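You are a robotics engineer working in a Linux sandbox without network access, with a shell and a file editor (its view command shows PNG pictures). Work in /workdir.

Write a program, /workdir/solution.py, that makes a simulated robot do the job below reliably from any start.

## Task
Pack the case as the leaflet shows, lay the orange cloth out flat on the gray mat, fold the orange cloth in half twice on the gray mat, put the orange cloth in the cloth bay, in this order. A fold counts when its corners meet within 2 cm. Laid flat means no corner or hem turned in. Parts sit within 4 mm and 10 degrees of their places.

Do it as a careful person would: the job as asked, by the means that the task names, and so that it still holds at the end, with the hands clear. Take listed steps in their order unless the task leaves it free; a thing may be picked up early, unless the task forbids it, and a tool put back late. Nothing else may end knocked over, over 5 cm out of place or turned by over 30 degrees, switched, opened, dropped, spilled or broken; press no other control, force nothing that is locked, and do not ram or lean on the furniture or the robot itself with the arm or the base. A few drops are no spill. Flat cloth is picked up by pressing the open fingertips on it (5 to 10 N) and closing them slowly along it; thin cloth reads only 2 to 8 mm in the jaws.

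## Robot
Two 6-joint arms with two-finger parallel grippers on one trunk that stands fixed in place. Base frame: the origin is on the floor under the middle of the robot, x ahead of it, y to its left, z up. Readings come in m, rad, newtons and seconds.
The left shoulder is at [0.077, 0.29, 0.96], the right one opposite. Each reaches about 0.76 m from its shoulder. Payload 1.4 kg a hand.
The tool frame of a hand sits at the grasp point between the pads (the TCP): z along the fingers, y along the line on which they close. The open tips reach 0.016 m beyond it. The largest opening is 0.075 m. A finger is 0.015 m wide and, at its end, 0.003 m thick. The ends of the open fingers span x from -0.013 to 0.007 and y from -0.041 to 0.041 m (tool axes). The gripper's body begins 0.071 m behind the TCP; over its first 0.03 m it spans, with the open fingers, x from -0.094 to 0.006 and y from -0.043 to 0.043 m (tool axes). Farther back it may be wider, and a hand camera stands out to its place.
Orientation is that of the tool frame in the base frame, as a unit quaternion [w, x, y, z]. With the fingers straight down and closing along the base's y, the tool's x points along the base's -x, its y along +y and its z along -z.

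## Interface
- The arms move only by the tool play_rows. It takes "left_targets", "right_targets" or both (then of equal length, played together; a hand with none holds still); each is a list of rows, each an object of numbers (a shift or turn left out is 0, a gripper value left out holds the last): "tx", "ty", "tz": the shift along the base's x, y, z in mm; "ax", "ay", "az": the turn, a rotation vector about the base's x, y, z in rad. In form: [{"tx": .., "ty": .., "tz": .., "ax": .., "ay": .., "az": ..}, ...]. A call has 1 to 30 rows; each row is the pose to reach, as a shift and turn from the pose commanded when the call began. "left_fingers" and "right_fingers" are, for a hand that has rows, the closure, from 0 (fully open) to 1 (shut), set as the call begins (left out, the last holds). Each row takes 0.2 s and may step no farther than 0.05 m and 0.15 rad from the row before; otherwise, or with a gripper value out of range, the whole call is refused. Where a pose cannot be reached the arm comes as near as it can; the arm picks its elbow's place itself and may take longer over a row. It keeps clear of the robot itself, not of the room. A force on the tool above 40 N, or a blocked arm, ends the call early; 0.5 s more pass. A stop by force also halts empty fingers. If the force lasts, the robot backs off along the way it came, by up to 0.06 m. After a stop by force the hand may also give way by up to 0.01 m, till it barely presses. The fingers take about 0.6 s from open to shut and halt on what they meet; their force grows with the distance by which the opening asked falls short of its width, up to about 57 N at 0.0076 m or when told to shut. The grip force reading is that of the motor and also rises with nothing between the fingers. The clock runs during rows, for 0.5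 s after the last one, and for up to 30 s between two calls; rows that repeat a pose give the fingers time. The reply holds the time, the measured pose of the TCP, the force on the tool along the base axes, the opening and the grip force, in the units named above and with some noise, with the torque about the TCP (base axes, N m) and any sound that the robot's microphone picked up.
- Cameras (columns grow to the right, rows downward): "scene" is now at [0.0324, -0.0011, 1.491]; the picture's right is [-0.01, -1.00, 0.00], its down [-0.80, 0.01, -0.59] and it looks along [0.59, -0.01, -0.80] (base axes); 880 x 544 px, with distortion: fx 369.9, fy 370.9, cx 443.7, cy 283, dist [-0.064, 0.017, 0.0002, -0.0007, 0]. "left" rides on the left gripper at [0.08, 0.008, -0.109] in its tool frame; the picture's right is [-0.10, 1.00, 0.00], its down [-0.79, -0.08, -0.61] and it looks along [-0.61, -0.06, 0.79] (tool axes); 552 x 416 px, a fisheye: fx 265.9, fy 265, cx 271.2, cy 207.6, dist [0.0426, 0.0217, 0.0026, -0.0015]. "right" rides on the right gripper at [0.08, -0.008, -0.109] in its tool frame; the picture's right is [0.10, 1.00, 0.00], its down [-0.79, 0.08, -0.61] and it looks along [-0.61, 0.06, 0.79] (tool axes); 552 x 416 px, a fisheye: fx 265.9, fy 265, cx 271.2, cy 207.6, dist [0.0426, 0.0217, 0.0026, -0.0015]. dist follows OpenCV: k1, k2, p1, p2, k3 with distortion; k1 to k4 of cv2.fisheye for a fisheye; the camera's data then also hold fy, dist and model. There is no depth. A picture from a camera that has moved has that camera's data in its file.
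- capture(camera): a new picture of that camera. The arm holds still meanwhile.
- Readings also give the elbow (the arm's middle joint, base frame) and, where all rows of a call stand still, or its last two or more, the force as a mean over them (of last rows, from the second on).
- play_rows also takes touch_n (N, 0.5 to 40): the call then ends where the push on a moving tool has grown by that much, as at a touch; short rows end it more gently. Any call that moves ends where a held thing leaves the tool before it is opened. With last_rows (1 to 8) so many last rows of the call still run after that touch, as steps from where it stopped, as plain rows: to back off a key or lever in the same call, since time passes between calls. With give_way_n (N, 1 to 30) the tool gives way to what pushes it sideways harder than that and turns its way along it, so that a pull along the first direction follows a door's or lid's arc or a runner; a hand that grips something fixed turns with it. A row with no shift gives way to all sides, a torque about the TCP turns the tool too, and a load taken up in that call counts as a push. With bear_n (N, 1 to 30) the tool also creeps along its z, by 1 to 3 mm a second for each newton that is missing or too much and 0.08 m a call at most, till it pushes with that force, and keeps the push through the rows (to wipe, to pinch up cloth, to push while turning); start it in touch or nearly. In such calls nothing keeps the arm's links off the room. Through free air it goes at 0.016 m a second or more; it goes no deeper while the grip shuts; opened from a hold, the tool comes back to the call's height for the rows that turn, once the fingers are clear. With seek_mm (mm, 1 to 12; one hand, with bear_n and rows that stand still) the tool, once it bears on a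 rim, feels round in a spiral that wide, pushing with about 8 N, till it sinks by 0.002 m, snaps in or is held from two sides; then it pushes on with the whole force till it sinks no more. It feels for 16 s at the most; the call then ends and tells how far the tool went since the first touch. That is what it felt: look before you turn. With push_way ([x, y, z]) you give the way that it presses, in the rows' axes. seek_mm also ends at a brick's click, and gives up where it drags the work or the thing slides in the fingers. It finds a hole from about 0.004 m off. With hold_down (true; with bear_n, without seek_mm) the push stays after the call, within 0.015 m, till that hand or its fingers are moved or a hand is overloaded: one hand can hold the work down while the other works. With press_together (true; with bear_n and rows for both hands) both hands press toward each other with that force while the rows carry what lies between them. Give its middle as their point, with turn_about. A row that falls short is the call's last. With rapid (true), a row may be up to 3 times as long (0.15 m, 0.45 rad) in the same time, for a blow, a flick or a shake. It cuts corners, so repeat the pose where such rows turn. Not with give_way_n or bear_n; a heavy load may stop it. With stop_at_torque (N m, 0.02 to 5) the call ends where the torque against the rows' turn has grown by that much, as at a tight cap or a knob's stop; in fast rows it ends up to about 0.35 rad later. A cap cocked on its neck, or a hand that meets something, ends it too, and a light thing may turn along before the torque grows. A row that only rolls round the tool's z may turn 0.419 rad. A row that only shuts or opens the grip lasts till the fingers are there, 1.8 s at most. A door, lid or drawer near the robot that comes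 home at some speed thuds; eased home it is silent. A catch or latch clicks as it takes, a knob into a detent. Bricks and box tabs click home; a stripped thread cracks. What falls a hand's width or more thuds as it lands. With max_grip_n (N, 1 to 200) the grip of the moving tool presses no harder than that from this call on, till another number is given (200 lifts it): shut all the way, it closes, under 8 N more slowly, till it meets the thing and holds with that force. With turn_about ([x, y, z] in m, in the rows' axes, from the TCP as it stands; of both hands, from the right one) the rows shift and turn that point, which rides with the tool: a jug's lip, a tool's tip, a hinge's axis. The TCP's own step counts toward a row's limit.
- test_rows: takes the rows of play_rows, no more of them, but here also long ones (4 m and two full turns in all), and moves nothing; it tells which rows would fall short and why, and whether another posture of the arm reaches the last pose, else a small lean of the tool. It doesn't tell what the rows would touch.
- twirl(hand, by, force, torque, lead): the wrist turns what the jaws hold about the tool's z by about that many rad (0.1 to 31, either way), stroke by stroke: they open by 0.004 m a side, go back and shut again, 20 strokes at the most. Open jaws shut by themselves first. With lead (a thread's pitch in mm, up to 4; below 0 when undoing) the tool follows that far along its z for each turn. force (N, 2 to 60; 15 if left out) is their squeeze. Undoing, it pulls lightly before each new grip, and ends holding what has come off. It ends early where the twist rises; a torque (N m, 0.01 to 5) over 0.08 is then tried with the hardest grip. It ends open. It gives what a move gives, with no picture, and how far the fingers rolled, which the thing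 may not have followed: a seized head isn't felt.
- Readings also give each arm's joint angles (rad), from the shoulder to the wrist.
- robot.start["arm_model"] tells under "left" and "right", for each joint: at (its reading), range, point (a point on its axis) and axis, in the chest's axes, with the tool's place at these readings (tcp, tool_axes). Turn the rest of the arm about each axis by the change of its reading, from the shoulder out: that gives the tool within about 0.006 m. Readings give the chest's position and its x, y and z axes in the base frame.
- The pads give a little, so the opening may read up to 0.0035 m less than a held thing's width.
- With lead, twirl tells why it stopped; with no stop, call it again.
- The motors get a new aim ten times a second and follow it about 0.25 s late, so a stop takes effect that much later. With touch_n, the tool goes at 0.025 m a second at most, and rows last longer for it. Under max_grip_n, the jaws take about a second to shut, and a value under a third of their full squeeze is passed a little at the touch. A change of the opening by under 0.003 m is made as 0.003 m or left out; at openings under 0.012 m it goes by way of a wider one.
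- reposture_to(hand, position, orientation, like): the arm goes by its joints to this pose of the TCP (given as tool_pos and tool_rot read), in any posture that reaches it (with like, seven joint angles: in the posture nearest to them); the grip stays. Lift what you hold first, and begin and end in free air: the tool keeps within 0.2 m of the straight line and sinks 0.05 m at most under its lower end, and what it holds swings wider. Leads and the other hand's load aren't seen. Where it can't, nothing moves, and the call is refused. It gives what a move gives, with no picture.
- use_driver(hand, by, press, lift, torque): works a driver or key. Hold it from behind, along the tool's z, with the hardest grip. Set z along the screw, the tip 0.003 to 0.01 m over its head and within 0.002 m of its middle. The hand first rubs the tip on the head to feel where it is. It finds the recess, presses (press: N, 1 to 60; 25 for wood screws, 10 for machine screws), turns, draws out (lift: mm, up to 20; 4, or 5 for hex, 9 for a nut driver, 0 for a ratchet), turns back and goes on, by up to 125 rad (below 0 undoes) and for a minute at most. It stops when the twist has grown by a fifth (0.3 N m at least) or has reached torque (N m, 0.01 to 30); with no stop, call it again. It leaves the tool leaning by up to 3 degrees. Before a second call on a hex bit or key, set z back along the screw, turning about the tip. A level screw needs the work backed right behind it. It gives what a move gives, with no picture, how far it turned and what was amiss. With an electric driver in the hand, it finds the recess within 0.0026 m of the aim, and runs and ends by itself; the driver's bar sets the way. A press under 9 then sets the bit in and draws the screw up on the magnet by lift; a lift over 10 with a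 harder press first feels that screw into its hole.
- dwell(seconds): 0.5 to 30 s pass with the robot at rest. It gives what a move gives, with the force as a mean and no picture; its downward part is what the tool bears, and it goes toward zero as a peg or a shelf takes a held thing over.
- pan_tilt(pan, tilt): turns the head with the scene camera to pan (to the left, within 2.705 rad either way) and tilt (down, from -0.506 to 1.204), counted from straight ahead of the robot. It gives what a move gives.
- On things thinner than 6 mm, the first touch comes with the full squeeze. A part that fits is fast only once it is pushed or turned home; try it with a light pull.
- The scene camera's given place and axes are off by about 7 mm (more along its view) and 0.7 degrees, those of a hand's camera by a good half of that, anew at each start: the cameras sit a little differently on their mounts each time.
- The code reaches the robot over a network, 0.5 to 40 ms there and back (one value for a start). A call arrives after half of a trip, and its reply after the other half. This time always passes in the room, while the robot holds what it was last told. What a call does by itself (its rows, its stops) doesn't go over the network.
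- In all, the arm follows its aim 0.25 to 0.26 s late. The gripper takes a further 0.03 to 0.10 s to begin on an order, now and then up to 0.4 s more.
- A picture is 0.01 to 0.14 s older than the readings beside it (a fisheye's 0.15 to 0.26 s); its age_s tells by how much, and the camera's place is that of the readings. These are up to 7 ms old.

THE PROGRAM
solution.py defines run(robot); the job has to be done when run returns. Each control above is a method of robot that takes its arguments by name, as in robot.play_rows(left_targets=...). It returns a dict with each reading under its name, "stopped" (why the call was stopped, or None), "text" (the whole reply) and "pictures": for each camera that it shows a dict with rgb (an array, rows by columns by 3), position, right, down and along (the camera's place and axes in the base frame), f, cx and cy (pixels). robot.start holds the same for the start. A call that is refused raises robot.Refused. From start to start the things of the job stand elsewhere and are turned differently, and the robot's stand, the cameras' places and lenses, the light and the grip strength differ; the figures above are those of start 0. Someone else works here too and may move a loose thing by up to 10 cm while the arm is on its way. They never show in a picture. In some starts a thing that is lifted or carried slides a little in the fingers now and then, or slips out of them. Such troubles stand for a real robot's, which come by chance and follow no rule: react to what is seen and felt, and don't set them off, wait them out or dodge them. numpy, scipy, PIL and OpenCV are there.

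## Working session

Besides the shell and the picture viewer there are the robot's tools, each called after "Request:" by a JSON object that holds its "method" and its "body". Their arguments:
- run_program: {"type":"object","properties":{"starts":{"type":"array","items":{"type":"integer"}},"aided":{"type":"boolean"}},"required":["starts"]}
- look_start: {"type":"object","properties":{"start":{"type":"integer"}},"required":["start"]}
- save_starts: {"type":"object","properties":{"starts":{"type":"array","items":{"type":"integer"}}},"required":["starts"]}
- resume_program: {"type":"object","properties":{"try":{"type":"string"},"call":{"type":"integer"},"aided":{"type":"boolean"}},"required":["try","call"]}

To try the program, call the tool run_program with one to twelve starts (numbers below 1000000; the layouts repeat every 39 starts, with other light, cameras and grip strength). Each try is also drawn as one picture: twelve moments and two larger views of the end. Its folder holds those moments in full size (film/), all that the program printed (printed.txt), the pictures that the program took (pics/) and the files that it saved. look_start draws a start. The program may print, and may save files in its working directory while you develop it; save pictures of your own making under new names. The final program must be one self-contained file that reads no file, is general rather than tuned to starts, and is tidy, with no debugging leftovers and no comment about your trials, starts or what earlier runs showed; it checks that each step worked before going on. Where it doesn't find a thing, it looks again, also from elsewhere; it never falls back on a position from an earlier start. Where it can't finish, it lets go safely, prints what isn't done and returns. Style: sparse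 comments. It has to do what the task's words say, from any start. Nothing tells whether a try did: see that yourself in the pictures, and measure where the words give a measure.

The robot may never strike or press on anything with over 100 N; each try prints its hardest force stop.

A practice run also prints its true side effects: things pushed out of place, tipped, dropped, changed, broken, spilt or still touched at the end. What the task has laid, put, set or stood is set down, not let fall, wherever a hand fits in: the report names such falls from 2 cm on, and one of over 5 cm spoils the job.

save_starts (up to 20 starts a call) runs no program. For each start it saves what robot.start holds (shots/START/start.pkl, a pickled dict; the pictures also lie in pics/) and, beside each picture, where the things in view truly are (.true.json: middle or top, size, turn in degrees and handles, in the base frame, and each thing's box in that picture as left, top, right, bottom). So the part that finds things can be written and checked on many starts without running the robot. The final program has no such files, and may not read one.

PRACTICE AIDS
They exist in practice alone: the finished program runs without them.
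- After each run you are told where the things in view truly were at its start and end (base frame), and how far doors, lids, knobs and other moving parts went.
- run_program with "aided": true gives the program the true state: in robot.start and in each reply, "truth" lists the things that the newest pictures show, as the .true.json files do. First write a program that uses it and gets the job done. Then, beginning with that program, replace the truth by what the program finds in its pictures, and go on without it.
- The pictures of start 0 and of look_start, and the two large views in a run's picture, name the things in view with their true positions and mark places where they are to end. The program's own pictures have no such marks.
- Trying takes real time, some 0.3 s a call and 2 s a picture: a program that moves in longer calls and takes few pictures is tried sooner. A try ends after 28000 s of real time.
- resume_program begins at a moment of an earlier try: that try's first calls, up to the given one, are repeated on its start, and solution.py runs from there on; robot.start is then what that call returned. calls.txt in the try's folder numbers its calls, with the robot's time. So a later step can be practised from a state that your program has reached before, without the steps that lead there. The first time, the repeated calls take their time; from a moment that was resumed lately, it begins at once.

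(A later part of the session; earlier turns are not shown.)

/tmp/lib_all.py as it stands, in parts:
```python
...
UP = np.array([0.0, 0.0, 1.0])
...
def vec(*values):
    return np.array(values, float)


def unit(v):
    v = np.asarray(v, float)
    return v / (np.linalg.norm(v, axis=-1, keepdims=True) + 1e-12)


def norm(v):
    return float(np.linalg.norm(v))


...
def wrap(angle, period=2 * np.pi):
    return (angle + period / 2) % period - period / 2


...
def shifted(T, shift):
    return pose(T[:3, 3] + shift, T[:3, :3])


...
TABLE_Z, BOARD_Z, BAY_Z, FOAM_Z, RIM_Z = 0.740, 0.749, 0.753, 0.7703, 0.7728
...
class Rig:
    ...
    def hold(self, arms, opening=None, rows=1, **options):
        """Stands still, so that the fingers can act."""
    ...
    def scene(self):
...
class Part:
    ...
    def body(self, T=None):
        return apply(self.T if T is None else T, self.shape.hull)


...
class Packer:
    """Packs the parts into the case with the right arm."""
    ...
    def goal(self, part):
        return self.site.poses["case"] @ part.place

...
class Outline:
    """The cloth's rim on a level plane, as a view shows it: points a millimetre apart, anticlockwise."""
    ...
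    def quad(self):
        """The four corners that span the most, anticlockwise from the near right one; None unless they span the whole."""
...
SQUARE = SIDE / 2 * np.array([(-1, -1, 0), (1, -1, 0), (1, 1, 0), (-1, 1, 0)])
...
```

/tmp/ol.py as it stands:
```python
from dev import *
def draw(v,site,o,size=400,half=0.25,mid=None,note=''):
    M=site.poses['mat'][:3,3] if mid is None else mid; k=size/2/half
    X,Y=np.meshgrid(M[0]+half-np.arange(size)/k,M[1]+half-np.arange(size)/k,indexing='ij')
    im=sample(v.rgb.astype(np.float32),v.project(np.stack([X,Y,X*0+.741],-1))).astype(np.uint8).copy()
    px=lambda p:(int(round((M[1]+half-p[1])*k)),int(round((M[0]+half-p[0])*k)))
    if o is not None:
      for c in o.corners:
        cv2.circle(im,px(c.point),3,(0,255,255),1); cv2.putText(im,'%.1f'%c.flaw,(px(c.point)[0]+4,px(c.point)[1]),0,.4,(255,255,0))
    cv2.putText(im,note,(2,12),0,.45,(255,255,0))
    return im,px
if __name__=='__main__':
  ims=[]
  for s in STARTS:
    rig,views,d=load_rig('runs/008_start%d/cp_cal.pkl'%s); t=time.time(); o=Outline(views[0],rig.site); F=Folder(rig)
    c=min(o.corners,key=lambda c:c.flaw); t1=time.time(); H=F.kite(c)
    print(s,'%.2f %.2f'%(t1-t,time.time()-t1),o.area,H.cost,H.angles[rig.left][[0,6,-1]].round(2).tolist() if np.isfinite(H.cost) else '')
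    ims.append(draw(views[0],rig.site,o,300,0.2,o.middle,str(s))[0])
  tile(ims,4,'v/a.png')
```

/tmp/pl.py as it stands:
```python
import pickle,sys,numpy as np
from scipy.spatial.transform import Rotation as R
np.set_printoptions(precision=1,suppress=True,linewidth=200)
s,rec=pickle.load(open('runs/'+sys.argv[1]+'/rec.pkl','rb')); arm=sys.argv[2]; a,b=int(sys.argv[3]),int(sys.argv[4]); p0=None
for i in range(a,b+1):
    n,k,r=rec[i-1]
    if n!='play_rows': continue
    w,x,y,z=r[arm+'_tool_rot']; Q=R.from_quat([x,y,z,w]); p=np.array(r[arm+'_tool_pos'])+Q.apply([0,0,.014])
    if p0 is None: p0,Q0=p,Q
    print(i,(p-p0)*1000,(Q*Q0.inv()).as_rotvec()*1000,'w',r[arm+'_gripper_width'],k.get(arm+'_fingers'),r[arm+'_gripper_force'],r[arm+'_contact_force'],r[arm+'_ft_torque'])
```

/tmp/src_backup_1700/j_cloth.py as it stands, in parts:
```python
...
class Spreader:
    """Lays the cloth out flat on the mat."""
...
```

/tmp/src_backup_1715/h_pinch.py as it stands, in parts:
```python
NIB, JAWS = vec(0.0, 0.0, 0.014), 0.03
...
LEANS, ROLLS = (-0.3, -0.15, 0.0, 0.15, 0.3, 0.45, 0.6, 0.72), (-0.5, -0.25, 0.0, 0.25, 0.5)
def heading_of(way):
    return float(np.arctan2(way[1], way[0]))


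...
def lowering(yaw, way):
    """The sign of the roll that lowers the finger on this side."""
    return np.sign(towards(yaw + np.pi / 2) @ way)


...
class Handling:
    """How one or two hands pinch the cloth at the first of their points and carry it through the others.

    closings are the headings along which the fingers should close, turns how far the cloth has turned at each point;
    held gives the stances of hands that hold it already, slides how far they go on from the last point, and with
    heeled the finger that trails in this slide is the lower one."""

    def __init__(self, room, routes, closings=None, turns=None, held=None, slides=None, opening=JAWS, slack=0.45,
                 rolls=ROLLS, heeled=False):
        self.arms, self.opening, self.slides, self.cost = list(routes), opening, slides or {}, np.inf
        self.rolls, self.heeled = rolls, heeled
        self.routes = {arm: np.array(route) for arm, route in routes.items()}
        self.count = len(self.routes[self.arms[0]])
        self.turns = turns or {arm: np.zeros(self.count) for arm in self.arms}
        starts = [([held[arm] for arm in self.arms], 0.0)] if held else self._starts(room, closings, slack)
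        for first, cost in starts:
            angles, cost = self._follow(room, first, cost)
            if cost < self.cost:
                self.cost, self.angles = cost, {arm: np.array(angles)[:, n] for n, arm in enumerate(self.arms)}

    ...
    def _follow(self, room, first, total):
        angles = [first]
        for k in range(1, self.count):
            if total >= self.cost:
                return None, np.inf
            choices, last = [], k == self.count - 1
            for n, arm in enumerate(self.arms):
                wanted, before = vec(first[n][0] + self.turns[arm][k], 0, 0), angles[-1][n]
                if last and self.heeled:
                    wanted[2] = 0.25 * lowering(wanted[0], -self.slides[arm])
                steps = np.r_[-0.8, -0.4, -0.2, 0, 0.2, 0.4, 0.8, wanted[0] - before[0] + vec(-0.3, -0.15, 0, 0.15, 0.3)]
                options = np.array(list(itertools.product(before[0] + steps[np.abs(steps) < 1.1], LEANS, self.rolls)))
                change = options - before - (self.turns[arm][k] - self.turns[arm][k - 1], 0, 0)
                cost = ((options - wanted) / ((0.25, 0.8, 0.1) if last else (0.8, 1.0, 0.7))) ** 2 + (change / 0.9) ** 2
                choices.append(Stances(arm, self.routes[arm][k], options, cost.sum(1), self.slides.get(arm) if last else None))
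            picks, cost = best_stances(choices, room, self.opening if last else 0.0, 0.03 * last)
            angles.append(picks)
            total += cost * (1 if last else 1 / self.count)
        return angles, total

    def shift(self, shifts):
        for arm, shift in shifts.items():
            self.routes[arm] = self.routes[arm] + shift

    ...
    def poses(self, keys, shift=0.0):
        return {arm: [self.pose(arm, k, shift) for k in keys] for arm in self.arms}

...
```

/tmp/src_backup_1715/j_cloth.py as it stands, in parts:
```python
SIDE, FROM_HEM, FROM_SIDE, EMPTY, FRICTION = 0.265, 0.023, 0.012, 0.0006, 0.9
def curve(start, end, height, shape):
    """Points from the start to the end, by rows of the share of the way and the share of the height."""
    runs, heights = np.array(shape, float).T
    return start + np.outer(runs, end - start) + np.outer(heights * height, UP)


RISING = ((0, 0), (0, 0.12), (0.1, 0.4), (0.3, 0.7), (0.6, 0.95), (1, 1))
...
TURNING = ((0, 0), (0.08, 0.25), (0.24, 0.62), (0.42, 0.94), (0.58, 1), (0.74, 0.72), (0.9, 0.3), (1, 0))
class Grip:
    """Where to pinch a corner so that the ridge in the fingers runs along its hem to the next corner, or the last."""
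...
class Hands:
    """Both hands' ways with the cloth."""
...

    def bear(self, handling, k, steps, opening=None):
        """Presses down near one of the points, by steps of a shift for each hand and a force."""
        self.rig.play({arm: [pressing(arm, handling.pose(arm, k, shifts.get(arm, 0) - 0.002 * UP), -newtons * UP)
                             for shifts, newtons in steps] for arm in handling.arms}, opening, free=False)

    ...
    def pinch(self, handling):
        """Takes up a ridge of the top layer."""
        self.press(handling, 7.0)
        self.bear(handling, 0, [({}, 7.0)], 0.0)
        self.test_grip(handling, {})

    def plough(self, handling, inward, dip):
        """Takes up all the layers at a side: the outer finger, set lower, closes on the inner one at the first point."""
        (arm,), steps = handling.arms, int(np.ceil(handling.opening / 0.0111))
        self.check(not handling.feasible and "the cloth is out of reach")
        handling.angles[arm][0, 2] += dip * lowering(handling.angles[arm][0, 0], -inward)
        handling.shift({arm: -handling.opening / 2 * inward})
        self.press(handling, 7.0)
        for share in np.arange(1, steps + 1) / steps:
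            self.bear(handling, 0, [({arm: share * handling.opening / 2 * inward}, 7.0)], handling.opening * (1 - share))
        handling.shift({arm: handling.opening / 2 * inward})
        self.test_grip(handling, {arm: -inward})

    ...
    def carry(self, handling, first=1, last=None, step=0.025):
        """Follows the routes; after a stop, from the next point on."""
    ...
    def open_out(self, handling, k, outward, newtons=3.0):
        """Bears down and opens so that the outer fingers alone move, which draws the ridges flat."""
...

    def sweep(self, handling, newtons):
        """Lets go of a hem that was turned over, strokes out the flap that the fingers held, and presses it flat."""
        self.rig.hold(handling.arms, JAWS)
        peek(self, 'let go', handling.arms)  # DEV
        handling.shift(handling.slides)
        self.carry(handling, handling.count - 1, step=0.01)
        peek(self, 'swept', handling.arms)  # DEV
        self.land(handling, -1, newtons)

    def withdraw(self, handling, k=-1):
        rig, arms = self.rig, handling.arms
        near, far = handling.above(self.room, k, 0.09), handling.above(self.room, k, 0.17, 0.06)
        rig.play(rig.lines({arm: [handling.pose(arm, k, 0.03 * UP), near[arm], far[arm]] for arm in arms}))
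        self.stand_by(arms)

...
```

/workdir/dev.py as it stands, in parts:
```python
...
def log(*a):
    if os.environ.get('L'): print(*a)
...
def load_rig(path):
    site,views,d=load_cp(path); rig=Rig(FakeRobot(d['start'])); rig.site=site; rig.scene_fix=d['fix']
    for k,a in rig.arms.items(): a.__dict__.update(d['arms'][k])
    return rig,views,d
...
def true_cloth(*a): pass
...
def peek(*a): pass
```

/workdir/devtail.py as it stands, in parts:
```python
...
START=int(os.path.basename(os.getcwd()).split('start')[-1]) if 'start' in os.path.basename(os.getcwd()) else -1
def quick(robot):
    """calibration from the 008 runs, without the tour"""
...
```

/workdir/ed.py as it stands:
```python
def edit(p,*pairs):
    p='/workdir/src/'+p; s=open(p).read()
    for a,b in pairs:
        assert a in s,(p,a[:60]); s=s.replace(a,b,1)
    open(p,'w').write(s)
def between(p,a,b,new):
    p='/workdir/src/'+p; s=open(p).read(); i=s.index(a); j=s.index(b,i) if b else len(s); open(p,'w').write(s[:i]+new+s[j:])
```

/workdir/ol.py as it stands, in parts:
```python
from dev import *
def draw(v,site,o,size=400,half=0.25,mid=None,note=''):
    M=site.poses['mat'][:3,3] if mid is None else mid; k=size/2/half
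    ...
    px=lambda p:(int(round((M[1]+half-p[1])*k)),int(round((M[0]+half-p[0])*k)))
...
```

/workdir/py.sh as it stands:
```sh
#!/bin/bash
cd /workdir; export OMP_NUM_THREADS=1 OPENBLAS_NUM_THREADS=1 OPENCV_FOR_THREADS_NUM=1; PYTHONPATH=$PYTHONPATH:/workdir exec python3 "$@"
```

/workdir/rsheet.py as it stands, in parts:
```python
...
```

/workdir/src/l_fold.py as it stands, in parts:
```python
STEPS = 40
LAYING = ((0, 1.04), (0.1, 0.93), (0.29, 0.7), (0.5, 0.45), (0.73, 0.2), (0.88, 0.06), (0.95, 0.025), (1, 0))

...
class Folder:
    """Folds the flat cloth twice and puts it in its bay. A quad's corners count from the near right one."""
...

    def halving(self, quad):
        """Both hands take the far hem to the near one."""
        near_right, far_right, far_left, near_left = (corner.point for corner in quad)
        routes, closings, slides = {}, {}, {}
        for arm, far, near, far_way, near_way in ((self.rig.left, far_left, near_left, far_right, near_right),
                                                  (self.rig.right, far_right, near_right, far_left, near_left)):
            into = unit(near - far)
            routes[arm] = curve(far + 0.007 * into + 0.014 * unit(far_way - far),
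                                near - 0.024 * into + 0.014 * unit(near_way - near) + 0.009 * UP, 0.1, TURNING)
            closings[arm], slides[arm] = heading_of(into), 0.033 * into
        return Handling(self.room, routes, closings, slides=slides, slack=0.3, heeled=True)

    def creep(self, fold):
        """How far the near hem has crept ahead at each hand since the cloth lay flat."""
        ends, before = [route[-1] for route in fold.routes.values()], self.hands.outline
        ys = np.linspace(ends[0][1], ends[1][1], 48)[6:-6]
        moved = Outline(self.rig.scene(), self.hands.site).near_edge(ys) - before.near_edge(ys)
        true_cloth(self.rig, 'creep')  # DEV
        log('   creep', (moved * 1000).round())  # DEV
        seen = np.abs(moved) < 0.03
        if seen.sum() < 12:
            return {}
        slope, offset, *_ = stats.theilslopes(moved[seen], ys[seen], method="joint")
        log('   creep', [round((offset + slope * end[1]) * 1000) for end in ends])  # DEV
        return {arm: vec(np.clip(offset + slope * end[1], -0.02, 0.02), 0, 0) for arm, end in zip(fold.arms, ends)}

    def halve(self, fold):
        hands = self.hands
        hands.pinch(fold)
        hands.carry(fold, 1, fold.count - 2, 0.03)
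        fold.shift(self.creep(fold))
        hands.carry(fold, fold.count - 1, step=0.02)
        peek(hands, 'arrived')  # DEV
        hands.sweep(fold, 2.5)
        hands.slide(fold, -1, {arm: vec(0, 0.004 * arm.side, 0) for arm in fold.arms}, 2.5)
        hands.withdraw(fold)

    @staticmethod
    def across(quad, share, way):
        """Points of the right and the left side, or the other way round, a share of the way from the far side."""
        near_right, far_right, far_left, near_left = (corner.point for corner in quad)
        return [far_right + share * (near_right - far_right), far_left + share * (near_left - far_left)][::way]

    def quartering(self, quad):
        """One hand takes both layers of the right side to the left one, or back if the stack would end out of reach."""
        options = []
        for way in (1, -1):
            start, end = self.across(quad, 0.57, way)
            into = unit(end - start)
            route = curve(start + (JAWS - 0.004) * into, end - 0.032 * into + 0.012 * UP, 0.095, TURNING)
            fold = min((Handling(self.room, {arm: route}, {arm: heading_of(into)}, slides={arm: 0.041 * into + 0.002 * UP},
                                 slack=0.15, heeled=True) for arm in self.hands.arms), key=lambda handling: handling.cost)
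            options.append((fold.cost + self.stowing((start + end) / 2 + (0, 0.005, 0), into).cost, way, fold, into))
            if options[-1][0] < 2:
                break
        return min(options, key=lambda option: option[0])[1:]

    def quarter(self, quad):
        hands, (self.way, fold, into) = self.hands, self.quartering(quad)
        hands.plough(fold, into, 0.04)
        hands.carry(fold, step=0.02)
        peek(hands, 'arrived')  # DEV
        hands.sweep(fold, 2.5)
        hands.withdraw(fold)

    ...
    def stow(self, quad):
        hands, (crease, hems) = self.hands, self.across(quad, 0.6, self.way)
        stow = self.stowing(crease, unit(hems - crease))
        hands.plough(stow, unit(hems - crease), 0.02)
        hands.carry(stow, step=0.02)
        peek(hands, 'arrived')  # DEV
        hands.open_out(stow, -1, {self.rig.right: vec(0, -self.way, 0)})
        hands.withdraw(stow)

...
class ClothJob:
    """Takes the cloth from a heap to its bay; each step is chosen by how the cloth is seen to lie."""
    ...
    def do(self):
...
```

```bash
cd /workdir; cat > e_tmp.py <<'EOF'
from ed import *
between('l_fold.py','    def halving(self','    @staticmethod\n    def across','''    def halving(self, quad):
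        """Both hands lift the cloth by its near hem, trail its far half on the mat and come back over that."""
        grips = {self.rig.left: Grip(quad[3], True), self.rig.right: Grip(quad[0], False)}
        middle = vec(max(0.25, self.hands.mat[0] - 0.16), np.mean([corner.point[1] for corner in quad]), TABLE_Z)
        routes, turns = {}, {}
        for arm, grip in grips.items():
            hem = middle + (0, arm.side * (SIDE / 2 - FROM_SIDE - 0.003), 0.002)
            routes[arm] = [*curve(grip.point, hem - (0.04, 0, 0), 0.245, RISING), *(hem + DOUBLING)]
            turns[arm] = np.minimum(np.arange(len(routes[arm])) / 4, 1) * wrap(-arm.side * np.pi / 2 - heading_of(grip.along))
        return Handling(self.room, routes, {arm: heading_of(grip.into) for arm, grip in grips.items()}, turns,
                        slides={arm: vec(-0.02, 0, 0) for arm in grips}, slack=0.2)

    def misses(self, fold):
        """How far each hand's landing is from where the corner under it is seen to lie."""
        corners, misses = Outline(self.rig.scene(), self.hands.site).corners, {}
        true_cloth(self.rig, 'trailed')  # DEV
        for arm, route in fold.routes.items():
            expected = route[-1] + (-FROM_HEM - JAWS / 2, arm.side * FROM_SIDE, 0)
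            seen = [(corner.point - expected) * (1, 1, 0) for corner in corners
                    if corner.inward @ vec(1, -arm.side, 0) > 1.2 and norm(corner.point - expected) < 0.06]
            if seen:
                misses[arm] = min(seen, key=norm)
        log('   misses', {a.name: (m[:2] * 1000).round().tolist() for a, m in misses.items()})  # DEV
        left, right = (misses.get(arm, sum(misses.values(), np.zeros(3))) for arm in fold.arms)
        excess = vec(0, max(left[1] - right[1] - 0.005, 0) / 2, 0)
        return dict(zip(fold.arms, (left - excess, right + excess)))

    def halve(self, fold):
        hands, turn = self.hands, fold.count - 5
        hands.pinch(fold)
        hands.carry(fold, 1, 5, 0.03)
        peek(hands, 'hanging')  # DEV
        hands.carry(fold, 6, turn, 0.03)
        fold.shift(self.misses(fold))
        hands.carry(fold, turn + 1, step=0.015)
        peek(hands, 'arrived')  # DEV
        hands.open_out(fold, -1, {arm: vec(-1, 0, 0) for arm in fold.arms})
        hands.withdraw(fold)

''')
edit('l_fold.py',('LAYING = (','''DOUBLING = np.array([(-0.02, 0, 0.22), (0.04, 0, 0.188), (0.1, 0, 0.158), (0.145, 0, 0.126), (0.14, 0, 0.098),
                     (0.115, 0, 0.076), (0.075, 0, 0.046), (0.042, 0, 0.018), (0.038, 0, 0.002)])
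STOW_DIP, STOW_PUSH = 0.02, 0.0
LAYING = ('''),
('end - 0.032 * into + 0.012 * UP, 0.095, TURNING)','end - 0.034 * into + 0.008 * UP, 0.1, TURNING)'),
('''slides={arm: 0.041 * into + 0.002 * UP},
                                 slack=0.15, heeled=True)''','''slides={arm: 0.04 * into + 0.004 * UP},
                                 slack=0.15)'''),
('        hands.sweep(fold, 2.5)\n','        hands.sweep(fold)\n'),
('hands.plough(fold, into, 0.04)','hands.plough(fold, into, 0.04, 3.0)'),
('unit(hems - crease), 0.02)\n        hands.carry(stow, step=0.02)','''unit(hems - crease), STOW_DIP, STOW_PUSH)
        hands.carry(stow, 1, 3, step=0.02)  # DEV
        peek(hands, 'lifted', stow.arms)  # DEV
        hands.carry(stow, 4, step=0.02)'''))
between('j_cloth.py','    def sweep(self','    def withdraw(self','''    def sweep(self, handling):
        """Lets go of a hem that was turned over, and strokes out the flap that the fingers held."""
        self.rig.hold(handling.arms, 0.02)
        peek(self, 'let go', handling.arms)  # DEV
        handling.shift(handling.slides)
        self.carry(handling, handling.count - 1, step=0.01)
        peek(self, 'swept', handling.arms)  # DEV

''')
edit('j_cloth.py',('def bear(self, handling, k, steps, opening=None):','def bear(self, handling, k, steps, opening=None, push=0.0):'),
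('- 0.002 * UP), -newtons * UP)\n','- 0.002 * UP), push - newtons * UP)\n'),
('def plough(self, handling, inward, dip):','def plough(self, handling, inward, dip, push):'),
('handling.opening * (1 - share))\n','''handling.opening * (1 - share), push * inward)
            peek(self, 'closing', handling.arms)  # DEV
'''))
edit('h_pinch.py',('''                if last and self.heeled:
                    wanted[2] = 0.25 * lowering(wanted[0], -self.slides[arm])
''',''),('rolls=ROLLS, heeled=False):','rolls=ROLLS):'),('self.rolls, self.heeled = rolls, heeled','self.rolls = rolls'),
('''slides how far they go on from the last point, and with
    heeled the finger that trails in this slide is the lower one."""''','''slides how far they go on from the last point."""'''))
EOF
python3 e_tmp.py; cat > /tmp/x.py <<'EOF'
PICS=('arrived','swept','closing','lifted','hanging')
STOW_DIP,STOW_PUSH={7:(-0.04,0),8:(-0.04,3),14:(0.02,5),19:(0.0,3)}.get(START,(0,3))
def packed_bodies(rig):
    P=Packer(rig); return [p.body(P.goal(p))[::3] for p in P.parts]
def experiment(robot):
    rig=quick(robot); ClothJob(rig,packed_bodies(rig)).do(); log('DONE')
EOF
cat > /tmp/t3.py <<'EOF'
from dev import *
from types import SimpleNamespace as NS
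def quad_of(pts):
    pts=np.array(pts); m=pts.mean(0)
    return [NS(point=p,inward=unit(unit(pts[k-1]-p)+unit(pts[(k+1)%4]-p))) for k,p in enumerate(pts)]
mats=[(0.345,-0.01),(0.345,0.19),(0.395,0.09),(0.445,0.14)]
for s in (7,):
  for mx,my in mats:
    rig,views,d=load_rig('runs/032_start%d/cp_smooth.pkl'%s); M=rig.site.poses['mat']; sh=vec(mx,my,0)-M[:3,3]*(1,1,0)
    for k in rig.site.poses: rig.site.poses[k]=shifted(rig.site.poses[k],sh)
    P=Packer(rig); bodies=[p.body(P.goal(p))[::3] for p in P.parts]
    H=Hands(rig,bodies); S=Spreader(H); F=Folder(H); out=[]
    for mid in (S.bounds[0]-(0.03,0.005,0),S.bounds[1]+(0.005,0.005,0)):
        q=mid+SQUARE; t=time.time(); h=F.halving(quad_of(q))
        print(mx,my,'h %.1f %.1fs'%(h.cost,time.time()-t),[h.angles[a][[0,5,9,-1]].round(2).tolist() for a in h.arms] if h.feasible else '')
EOF
./py.sh /tmp/t3.py; ./mk.sh /tmp/x.py
```

```text
0.345 -0.01 h inf 0.2s 
0.345 -0.01 h 0.2 2.6s [[[-1.57, 0.15, 0.0], [-1.57, 0.3, 0.0], [-1.57, 0.15, 0.0], [-1.57, 0.15, 0.0]], [[1.57, 0.15, 0.0], [1.57, 0.15, 0.0], [1.57, 0.15, 0.0], [1.57, 0.15, 0.0]]]
0.345 0.19 h inf 0.3s 
0.345 0.19 h 0.2 2.7s [[[1.57, 0.0, 0.0], [1.57, 0.0, 0.25], [1.57, 0.0, 0.0], [1.57, 0.0, 0.0]], [[1.57, 0.15, 0.0], [1.57, 0.3, 0.0], [1.57, 0.15, 0.0], [1.57, 0.15, 0.0]]]
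0.395 0.09 h 0.2 2.3s [[[-1.57, 0.15, 0.0], [-1.57, 0.3, 0.0], [-1.57, 0.15, 0.0], [-1.57, 0.15, 0.0]], [[1.57, 0.15, 0.0], [1.57, 0.15, 0.0], [1.57, 0.15, 0.0], [1.57, 0.15, 0.0]]]
0.395 0.09 h 0.2 3.2s [[[1.57, 0.0, 0.0], [1.57, -0.15, 0.25], [1.57, -0.15, 0.0], [1.57, -0.15, 0.0]], [[1.57, 0.15, 0.0], [1.57, 0.15, 0.0], [1.57, 0.15, 0.0], [1.57, 0.15, 0.0]]]
0.445 0.14 h 0.2 3.1s [[[1.57, 0.0, 0.0], [1.57, -0.15, 0.25], [1.57, -0.15, 0.0], [1.57, 0.0, 0.0]], [[1.57, 0.15, 0.0], [1.57, 0.15, 0.0], [1.57, 0.15, 0.0], [1.57, 0.15, 0.0]]]
0.445 0.14 h 0.2 3.2s [[[1.57, 0.0, 0.0], [1.57, -0.15, 0.25], [1.57, -0.15, 0.0], [1.57, 0.0, 0.0]], [[1.57, 0.15, 0.0], [1.57, 0.15, 0.0], [1.57, 0.15, 0.0], [1.57, 0.15, 0.0]]]
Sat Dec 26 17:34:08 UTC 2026
```

Request:
{"method": "run_program", "body": {"starts": [7,8,14,19], "aided": true}}

```text
start 7: the program ran to its end; ended at 258 s after 142 calls; force stops 0; side effects: none; picture: runs/035_start7/film.png
truly, at the start (base frame, m): splicing block middle [0.474, -0.631, 0.755], turned 26.0 degrees; leader roll middle [0.389, -0.611, 0.748], turned 139.0 degrees; leader roll middle [0.383, -0.499, 0.757], turned -84.0 degrees; splicing roll middle [0.292, -0.558, 0.753], turned -172.0 degrees; head brush middle [0.461, -0.47, 0.784], turned 12.0 degrees; oil bottle middle [0.252, -0.619, 0.777], turned -132.0 degrees; head cleaner bottle middle [0.519, -0.488, 0.787], turned -111.0 degrees; swab tube middle [0.355, -0.419, 0.788], turned 50.0 degrees; orange cloth middle [0.414, 0.115, 0.757], its own corners [[0.416, 0.23, 0.741], [0.421, 0.134, 0.741], [0.478, 0.009, 0.741], [0.332, 0.11, 0.741]], 27% lying open; gray mat top [0.395, 0.04, 0.74], turned -90.0 degrees; cloth bay top [0.458, -0.282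, 0.753], turned -90.0 degrees; case board middle [0.395, -0.36, 0.744], turned -90.0 degrees; tape care case middle [0.395, -0.282, 0.774], turned -90.0 degrees
truly, at the end (base frame, m): splicing block middle [0.474, -0.631, 0.755], turned 26.0 degrees; leader roll middle [0.389, -0.611, 0.748], turned 139.0 degrees; leader roll middle [0.383, -0.499, 0.757], turned -84.0 degrees; splicing roll middle [0.292, -0.558, 0.753], turned -172.0 degrees; head brush middle [0.461, -0.47, 0.784], turned 12.0 degrees; oil bottle middle [0.252, -0.619, 0.777], turned -132.0 degrees; head cleaner bottle middle [0.519, -0.488, 0.787], turned -111.0 degrees; swab tube middle [0.355, -0.419, 0.788], turned 50.0 degrees; orange cloth middle [0.291, 0.13, 0.744], its own corners [[0.216, 0.197, 0.741], [0.222, 0.185, 0.742], [0.236, 0.192, 0.744], [0.24, 0.198, 0.744]], 27% lying open; gray mat top [0.395, 0.04, 0.74], turned -90.0 degrees; cloth bay top [0.458, -0.282, 0.753], turned -90.0 degrees; case board middle [0.395, -0.36, 0.744], turned -90.0 degrees; tape care case middle [0.395, -0.282, 0.774], turned -90.0 degrees
: experiment(robot)
         ~~~~~~~~~~^^^^^^^
  File "solution.py", line 2689, in experiment
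    rig=quick(robot); ClothJob(rig,packed_bodies(rig)).do(); log('DONE')
                      ~~~~~~~~~~~~~~~~~~~~~~~~~~~~~~~~~~~^^
  File "solution.py", line 2597, in do
    if self.step():
       ~~~~~~~~~^^
  File "solution.py", line 2578, in step
    if self.folds: log('BADFOLD', self.folds); DEVSTOP()  # DEV
                                               ~~~~~~~^^
  File "solution.py", line 2683, in DEVSTOP
    def DEVSTOP(): raise DevStop()
                   ^^^^^^^^^^^^^^^
<run_path>.DevStop

start 8: the program ran to its end; ended at 296 s after 162 calls; force stops 0; side effects: none; picture: runs/035_start8/film.png
truly, at the start (base frame, m): splicing block middle [0.353, -0.403, 0.763], turned -85.0 degrees; leader roll middle [0.307, -0.282, 0.757], turned -90.0 degrees; leader roll middle [0.209, -0.29, 0.757], turned -173.0 degrees; splicing roll middle [0.416, -0.377, 0.757], turned -11.0 degrees; head brush middle [0.304, -0.408, 0.775], turned 63.0 degrees; oil bottle middle [0.299, -0.477, 0.777], turned -165.0 degrees; head cleaner bottle middle [0.487, -0.463, 0.778], turned 113.0 degrees; swab tube middle [0.404, -0.467, 0.779], turned -71.0 degrees; orange cloth middle [0.301, 0.241, 0.758], its own corners [[0.289, 0.354, 0.742], [0.305, 0.265, 0.741], [0.369, 0.173, 0.741], [0.227, 0.194, 0.741]], 23% lying open; gray mat top [0.345, 0.19, 0.74], turned -90.0 degrees; cloth bay top [0.408, -0.132, 0.753], turned -90.0 degrees; case board middle [0.345, -0.21, 0.744], turned -90.0 degrees; tape care case middle [0.345, -0.132, 0.774], turned -90.0 degrees; case leaflet middle [0.667, -0.024, 0.873], turned -80.0 degrees; blue t-shirt middle [0.635, -0.396, 0.775], its own corners (two of the hem, then the upper outer ends) [[0.63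, -0.477, 0.742], [0.612, -0.401, 0.741], [0.733, -0.38, 0.741], [0.562, -0.457, 0.743]], the middle of its top edge [0.688, -0.304, 0.742], 17% lying open
truly, at the end (base frame, m): splicing block middle [0.353, -0.403, 0.763], turned -85.0 degrees; leader roll middle [0.307, -0.282, 0.757], turned -90.0 degrees; leader roll middle [0.209, -0.29, 0.757], turned -173.0 degrees; splicing roll middle [0.416, -0.377, 0.757], turned -11.0 degrees; head brush middle [0.304, -0.408, 0.775], turned 63.0 degrees; oil bottle middle [0.299, -0.477, 0.777], turned -165.0 degrees; head cleaner bottle middle [0.487, -0.463, 0.778], turned 113.0 degrees; swab tube middle [0.404, -0.467, 0.779], turned -71.0 degrees; orange cloth middle [0.402, -0.14, 0.761], its own corners [[0.33, -0.185, 0.755], [0.341, -0.159, 0.754], [0.331, -0.196, 0.754], [0.336, -0.198, 0.755]], 24% lying open; gray mat top [0.345, 0.19, 0.74], turned -90.0 degrees; cloth bay top [0.408, -0.132, 0.753], turned -90.0 degrees

start 14: the program ran to its end; ended at 219 s after 119 calls; force stops 0; side effects: none; picture: runs/035_start14/film.png
truly, at the start (base frame, m): splicing block middle [0.511, -0.567, 0.755], turned -23.0 degrees; leader roll middle [0.322, -0.386, 0.757], turned -176.0 degrees; leader roll middle [0.249, -0.382, 0.757], turned -94.0 degrees; splicing roll middle [0.512, -0.372, 0.757], turned 104.0 degrees; head brush middle [0.424, -0.572, 0.775], turned -146.0 degrees; oil bottle middle [0.441, -0.395, 0.786], turned 39.0 degrees; head cleaner bottle middle [0.339, -0.573, 0.778], turned -35.0 degrees; swab tube middle [0.379, -0.535, 0.755], turned 23.0 degrees; orange cloth middle [0.332, 0.104, 0.757], its own corners [[0.341, 0.222, 0.743], [0.343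, 0.125, 0.741], [0.399, 0.035, 0.741], [0.235, 0.097, 0.74]], 28% lying open; gray mat top [0.395, 0.09, 0.74], turned -90.0 degrees; cloth bay top [0.458, -0.232, 0.753], turned -90.0 degrees; case board middle [0.395, -0.31, 0.744], turned -90.0 degrees; tape care case middle [0.395, -0.232, 0.774], turned -90.0 degrees
truly, at the end (base frame, m): splicing block middle [0.511, -0.567, 0.755], turned -23.0 degrees; leader roll middle [0.322, -0.386, 0.757], turned -176.0 degrees; leader roll middle [0.249, -0.382, 0.757], turned -94.0 degrees; splicing roll middle [0.512, -0.372, 0.757], turned 104.0 degrees; head brush middle [0.424, -0.572, 0.775], turned -146.0 degrees; oil bottle middle [0.441, -0.395, 0.786], turned 39.0 degrees; head cleaner bottle middle [0.339, -0.573, 0.778], turned -35.0 degrees; swab tube middle [0.379, -0.535, 0.755], turned 23.0 degrees; orange cloth middle [0.295, 0.125, 0.745], its own corners [[0.223, 0.197, 0.741], [0.286, 0.111, 0.759], [0.238, 0.186, 0.753], [0.25, 0.194, 0.742]], 28% lying open; gray mat top [0.395, 0.09, 0.74], turned -90.0 degrees; cloth bay top [0.458, -0.232, 0.753], turned -90.0 degrees; case board middle [0.395, -0.31, 0.744], turned -90.0 degrees
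: experiment(robot)
         ~~~~~~~~~~^^^^^^^
  File "solution.py", line 2689, in experiment
    rig=quick(robot); ClothJob(rig,packed_bodies(rig)).do(); log('DONE')
                      ~~~~~~~~~~~~~~~~~~~~~~~~~~~~~~~~~~~^^
  File "solution.py", line 2597, in do
    if self.step():
       ~~~~~~~~~^^
  File "solution.py", line 2578, in step
    if self.folds: log('BADFOLD', self.folds); DEVSTOP()  # DEV
                                               ~~~~~~~^^
  File "solution.py", line 2683, in DEVSTOP
    def DEVSTOP(): raise DevStop()
                   ^^^^^^^^^^^^^^^
<run_path>.DevStop

start 19: the program ran to its end; ended at 329 s after 188 calls; force stops 0; side effects: none; picture: runs/035_start19/film.png
truly, at the start (base frame, m): splicing block middle [0.546, -0.522, 0.755], turned 172.0 degrees; leader roll middle [0.312, -0.448, 0.756], turned 87.0 degrees; leader roll middle [0.297, -0.342, 0.757], turned -153.0 degrees; splicing roll middle [0.529, -0.344, 0.757], turned -16.0 degrees; head brush middle [0.518, -0.414, 0.784], turned 116.0 degrees; oil bottle middle [0.413, -0.331, 0.786], turned -119.0 degrees; head cleaner bottle middle [0.595, -0.348, 0.787], turned 126.0 degrees; swab tube middle [0.435, -0.509, 0.779], turned -155.0 degrees; orange cloth middle [0.396, 0.195, 0.754], its own corners [[0.374, 0.287, 0.741], [0.415, 0.22, 0.741], [0.476, 0.126, 0.741], [0.303, 0.143, 0.741]], 29% lying open; gray mat top [0.445, 0.14, 0.74], turned -90.0 degrees; cloth bay top [0.508, -0.182, 0.753], turned -90.0 degrees; case board middle [0.445, -0.26, 0.744], turned -90.0 degrees; tape care case middle [0.445, -0.182, 0.774], turned -90.0 degrees
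truly, at the end (base frame, m): splicing block middle [0.546, -0.522, 0.755], turned 172.0 degrees; leader roll middle [0.312, -0.448, 0.756], turned 87.0 degrees; leader roll middle [0.297, -0.342, 0.757], turned -153.0 degrees; splicing roll middle [0.529, -0.344, 0.757], turned -16.0 degrees; head brush middle [0.518, -0.414, 0.784], turned 116.0 degrees; oil bottle middle [0.413, -0.331, 0.786], turned -119.0 degrees; head cleaner bottle middle [0.595, -0.348, 0.787], turned 126.0 degrees; swab tube middle [0.435, -0.509, 0.779], turned -155.0 degrees; orange cloth middle [0.504, -0.179, 0.758], its own corners [[0.437, -0.102, 0.756], [0.434, -0.13, 0.755], [0.456, -0.119, 0.762], [0.458, -0.105, 0.755]], 27% lying open; gray mat top [0.445, 0.14, 0.74], turned -90.0 degrees; cloth bay top [0.508, -0.182, 0.753], turned -90.0 degrees
```

```bash
cd /workdir; cat > ft.sh <<'EOF'
#!/bin/bash
# ft.sh RUN [from] : true corners from a checkpoint on
for d in runs/$1_*; do echo == $d; awk -v k="checkpoint ${2:-flat}" '$0~k&&!f{f=1; print p} /TRUE/{p=$0} f&&/TRUE|misses|SETBACK|STOP|shut|BADF'"$X"'/' $d/log.txt | sed 's/  */ /g; s/TRUE open//; s/00 top [0-9.]*//; s/corners//; s/, /,/g; s/^\[\([0-9]*\) [0-9]*s\]/\1/; s/\],\[/ /g; s/\[\[//; s/\]\]//' | cut -c1-110; done
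EOF
chmod +x ft.sh; ./ft.sh 035
```

```text
== runs/035_start14
72  0.97  128,92,3 125,-171,1 -136,-177,1 -130,89,1
80 shut left 0.0022 6.7000
80 shut right 0.0022 14.4000
82 hanging  0.12  -169,106,24 -163,-155,13 -184,-168,235 -189,81,240
84 trailed  0.60  -147,105,1 -151,-156,3 -3,-168,91 -8,87,94
84 misses {'left': [-4.0,17.0],'right': [-11.0,15.0]}
86 arrived  0.51  -155,108,1 -146,-155,3 -122,-159,1 -118,104,2
93  0.51  -173,104,1 -162,-154,3 -145,-158,3 -142,101,2
101 closing  0.50  -172,104,1 -161,-153,3 -143,-157,3 -142,101,2
104 closing  0.48  -172,104,1 -153,-155,4 -135,-156,14 -141,101,2
107 closing  0.48  -172,104,1 -152,-154,3 -135,-154,2 -141,101,2
109 shut left 0.0024 12.3000
111 arrived  0.27  -172,107,1 -109,23,18 -139,45,21 -144,104,2
114 swept  0.28  -172,107,1 -109,21,20 -157,97,12 -145,104,2
119  0.28  -172,107,1 -109,21,19 -157,96,13 -145,104,2
119 BADFOLD 2
 if self.folds: log('BADFOLD',self.folds); DEVSTOP() # DEV
 File "solution.py",line 2683,in DEVSTOP
 def DEVSTOP(): raise DevStop()
== runs/035_start19
95  0.97  91,106,1 106,-158,1 -150,-181,1 -168,81,1
103 shut left 0.0022 6.8000
103 shut right 0.0022 13.6000
105 hanging  0.14  -192,107,20 -185,-152,16 -200,-166,245 -196,86,239
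107 trailed  0.58  -165,103,3 -165,-158,2 -22,-168,103 -19,91,92
107 misses {'left': [-4.0,11.0],'right': [-5.0,8.0]}
109 arrived  0.50  -174,103,3 -162,-158,2 -126,-161,5 -140,101,2
116  0.51  -179,103,3 -179,-156,2 -156,-163,1 -158,100,2
124 closing  0.49  -178,103,3 -178,-155,3 -156,-159,1 -157,100,2
127 closing  0.47  -178,103,3 -173,-152,4 -152,-152,11 -157,100,2
130 closing  0.47  -178,103,3 -171,-151,6 -155,-146,10 -157,100,2
132 shut left 0.0028 49.7000
134 arrived  0.26  -178,104,3 -167,52,25 -156,58,18 -158,101,2
137 swept  0.26  -178,104,3 -177,92,7 -159,98,16 -159,101,3
142  0.26  -178,104,3 -177,92,7 -159,98,16 -159,101,3
155  0.26  -179,104,2 -180,91,3 -161,101,9 -160,101,3
163 closing  0.26  -180,111,2 -182,97,2 -161,108,9 -161,109,3
166 closing  0.25  -181,110,2 -183,95,2 -162,107,9 -162,108,3
169 closing  0.24  -182,108,2 -184,91,2 -163,105,10 -163,106,3
172 closing  0.24  -181,109,2 -183,92,2 -163,107,10 -162,108,3
174 shut right 0.0031 21.4000
176 lifted  0.09  -176,3,2 -178,33,50 -160,37,34 -159,21,16
180 arrived  0.25  -8,-248,16 -9,-277,15 11,-265,21 12,-250,15
188 bay  0.27  -8,-242,16 -11,-270,15 11,-259,22 13,-245,15
== runs/035_start7
82  0.98  122,152,1 114,-111,1 -144,-116,1 -143,150,2
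90 shut left 0.0021 13.7000
90 shut right 0.0022 5.8000
92 hanging  0.12  -209,162,15 -190,-97,14 -191,-105,236 -194,150,237
94 trailed  0.61  -161,155,1 -161,-106,5 -15,-113,91 -16,143,94
94 misses {'left': [-13.0,6.0],'right': [-10.0,2.0]}
96 arrived  0.51  -169,156,1 -159,-106,4 -129,-106,2 -133,156,2
103  0.51  -179,155,1 -175,-104,5 -156,-108,4 -152,155,2
111 closing  0.50  -179,156,1 -173,-101,4 -155,-104,3 -152,154,2
114 closing  0.49  -179,156,1 -169,-100,11 -155,-101,13 -152,154,2
117 closing  0.48  -179,156,1 -165,-98,15 -154,-94,17 -152,154,2
119 shut left 0.0023 57.3000
121 arrived  0.27  -179,157,1 -145,101,36 -152,106,28 -153,157,3
124 swept  0.27  -179,157,1 -171,146,2 -159,152,8 -154,158,4
129  0.27  -179,157,1 -170,146,2 -159,152,9 -154,158,4
142  0.27  -179,157,1 -173,145,2 -159,152,4 -155,158,4
142 BADFOLD 2
 if self.folds: log('BADFOLD',self.folds); DEVSTOP() # DEV
 File "solution.py",line 2683,in DEVSTOP
 def DEVSTOP(): raise DevStop()
== runs/035_start8
69  0.96  161,94,3 169,-172,1 -95,-181,1 -94,83,2
77 shut left 0.0017 54.2000
77 shut right 0.0021 14.7000
79 hanging  0.12  -158,102,25 -160,-162,19 -139,-174,238 -140,88,238
81 trailed  0.60  -99,96,1 -103,-170,8 42,-173,101 40,88,93
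81 misses {'left': [-3.0,10.0],'right': [-8.0,4.0]}
83 arrived  0.50  -109,100,1 -99,-167,8 -68,-170,0 -71,95,1
90  0.51  -106,102,1 -115,-163,8 -92,-170,2 -91,95,2
98 closing  0.50  -103,104,1 -115,-158,8 -93,-165,2 -93,95,3
101 closing  0.48  -91,100,20 -115,-158,8 -93,-165,2 -85,93,13
104 closing  0.47  -80,87,32 -115,-159,8 -93,-165,2 -82,81,22
106 shut left 0.0025 19.1000
108 arrived  0.26  -84,-119,46 -115,-159,8 -98,-168,4 -90,-145,36
111 swept  0.26  -105,-160,5 -116,-159,7 -99,-168,1 -105,-161,4
116  0.26  -105,-160,5 -116,-159,7 -99,-168,1 -105,-160,4
129  0.26  -109,-158,6 -117,-157,6 -101,-167,1 -108,-159,3
137 closing  0.25  -110,-164,5 -118,-164,6 -102,-173,1 -108,-166,3
140 closing  0.24  -111,-163,6 -119,-162,7 -103,-172,1 -109,-164,4
143 closing  0.23  -111,-162,6 -119,-161,7 -104,-171,1 -109,-163,4
146 closing  0.23  -111,-161,6 -119,-161,8 -104,-171,1 -110,-163,4
148 shut right 0.0065 43.8000
150 lifted  0.10  -97,-94,38 -99,-79,18 -88,-82,14 -94,-99,28
154 arrived  0.23  -9,-378,15 -2,-349,14 -12,-386,14 -6,-388,15
162 bay  0.24  -15,-375,15 -4,-349,14 -14,-386,14 -9,-388,15
```

```bash
cd /workdir; HALF=0.17 NOC=1 ./py.sh osheet.py v/a.png 4 380 035_start7:94,96,103,129 035_start8:81,90,129,162 035_start14:93,119 035_start19:116,155; python3 /tmp/pl.py 035_start14 left 85 89;  python3 /tmp/pl.py 035_start14 right 85 89
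```

```text
85 [0. 0. 0.] [0. 0. 0.] w 0.0022 None 6.3 [0.9, -0.2, 2.4] [0.03, 0.07, -0.06]
87 [-0.9 -1.6 -3.9] [-0.   2.8 -0.2] w 0.0022 None 6.8 [-0.7, 2.1, 8.0] [-0.06, 0.04, 0.0]
88 [-1.1 -2.6 -3.5] [  2.9 -23.2 -10.1] w 0.0152 0.8 0.1 [3.1, -0.2, 2.0] [0.01, 0.08, -0.05]
89 [-9.4 -3.8 -3.1] [  4.3 -24.4  -7.2] w 0.0299 0.6 0.2 [3.5, -0.4, 2.6] [-0.01, 0.06, -0.06]
85 [0. 0. 0.] [0. 0. 0.] w 0.0022 None 14.2 [0.8, 0.4, 1.5] [0.04, 0.04, 0.04]
87 [-1.   0.9 -4.5] [-2.8 -0.2  2.9] w 0.0022 None 13.9 [2.3, 0.9, 6.9] [-0.04, 0.03, 0.07]
88 [-2.3  1.5 -4. ] [ -2.9 -17.4   4.2] w 0.015 0.8 0.0 [3.5, 0.3, 2.5] [-0.02, 0.08, 0.02]
89 [-9.4  2.1 -3.6] [  4.2 -24.3   2.1] w 0.0297 0.6 0.1 [3.7, 1.1, 3.3] [-0.03, 0.08, 0.04]
```

View /workdir/v/a.png

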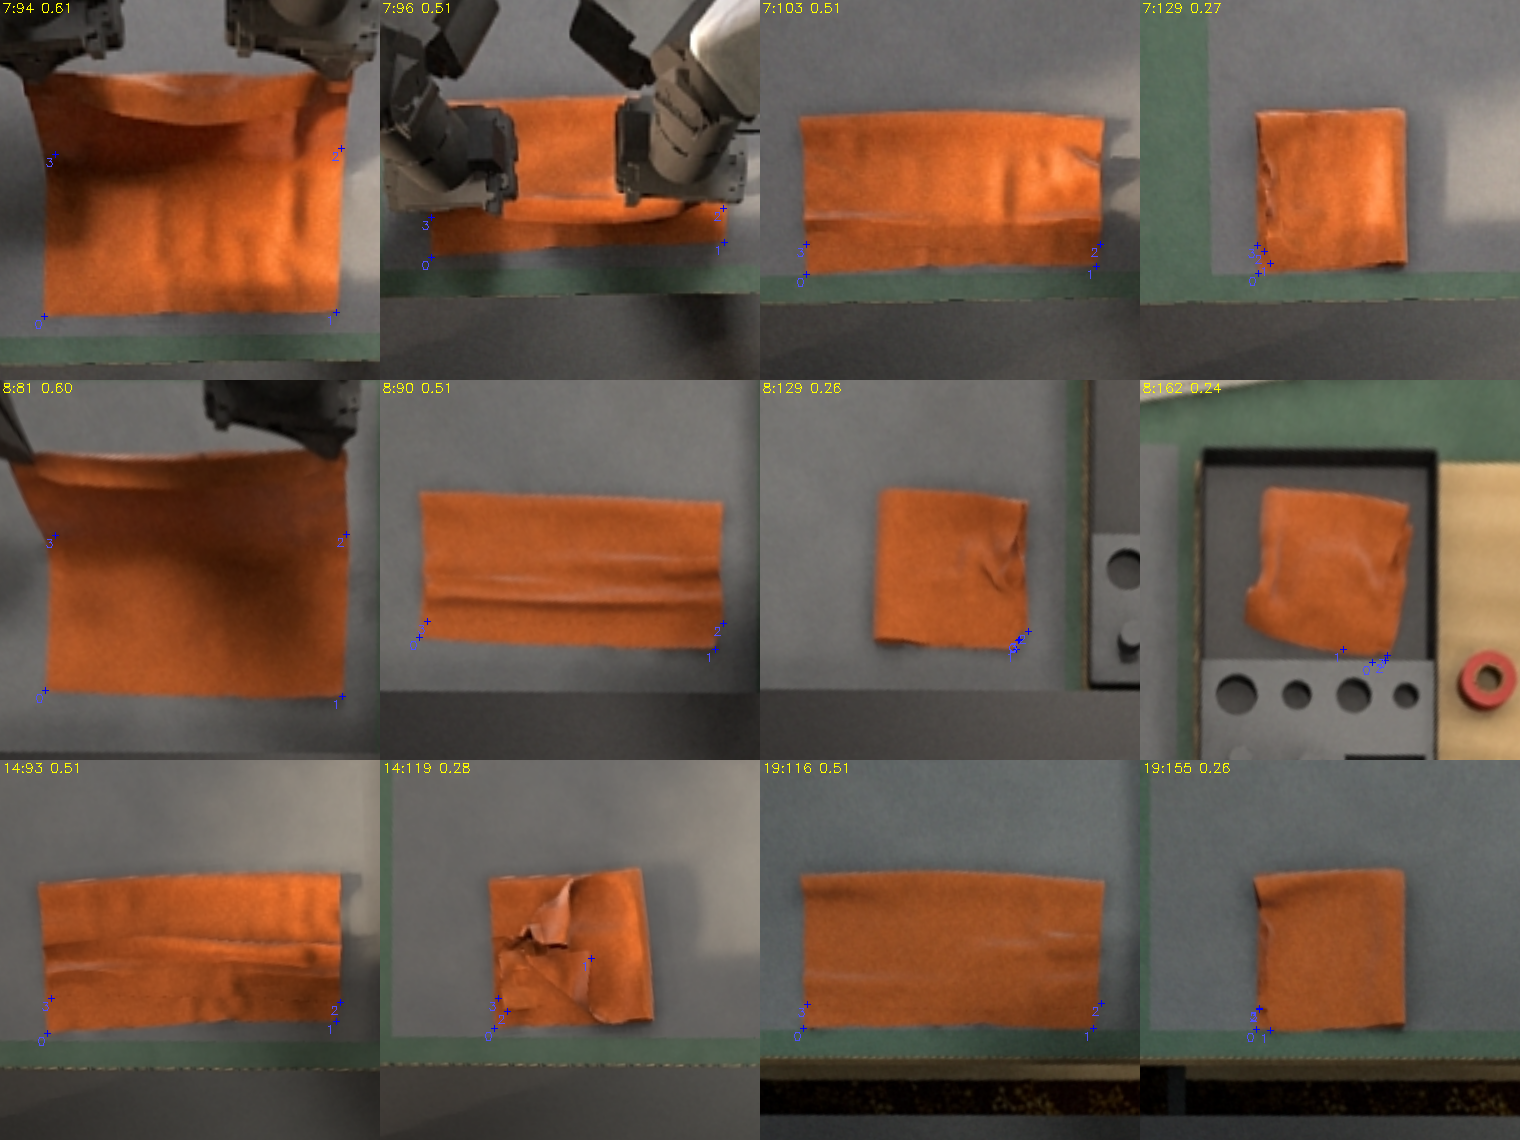

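```bash
cd /workdir; python3 rsheet.py runs/035_start19 v/b.png 5 380 164:170,60,390,260 167 170 173 177:130,60,430,330; python3 rsheet.py runs/035_start8 v/c.png 5 380 138:170,60,390,260 141 144 147 151:130,60,430,330; python3 rsheet.py runs/035_start14 v/d.png 5 380 102:170,60,390,260 105 108 111:300,150,600,380 115:; python3 -c "
import cv2,numpy as np
cv2.imwrite('v/a.png',np.vstack([cv2.imread('v/%s.png'%n) for n in 'bcd']))"
```

```text
(no output)
```

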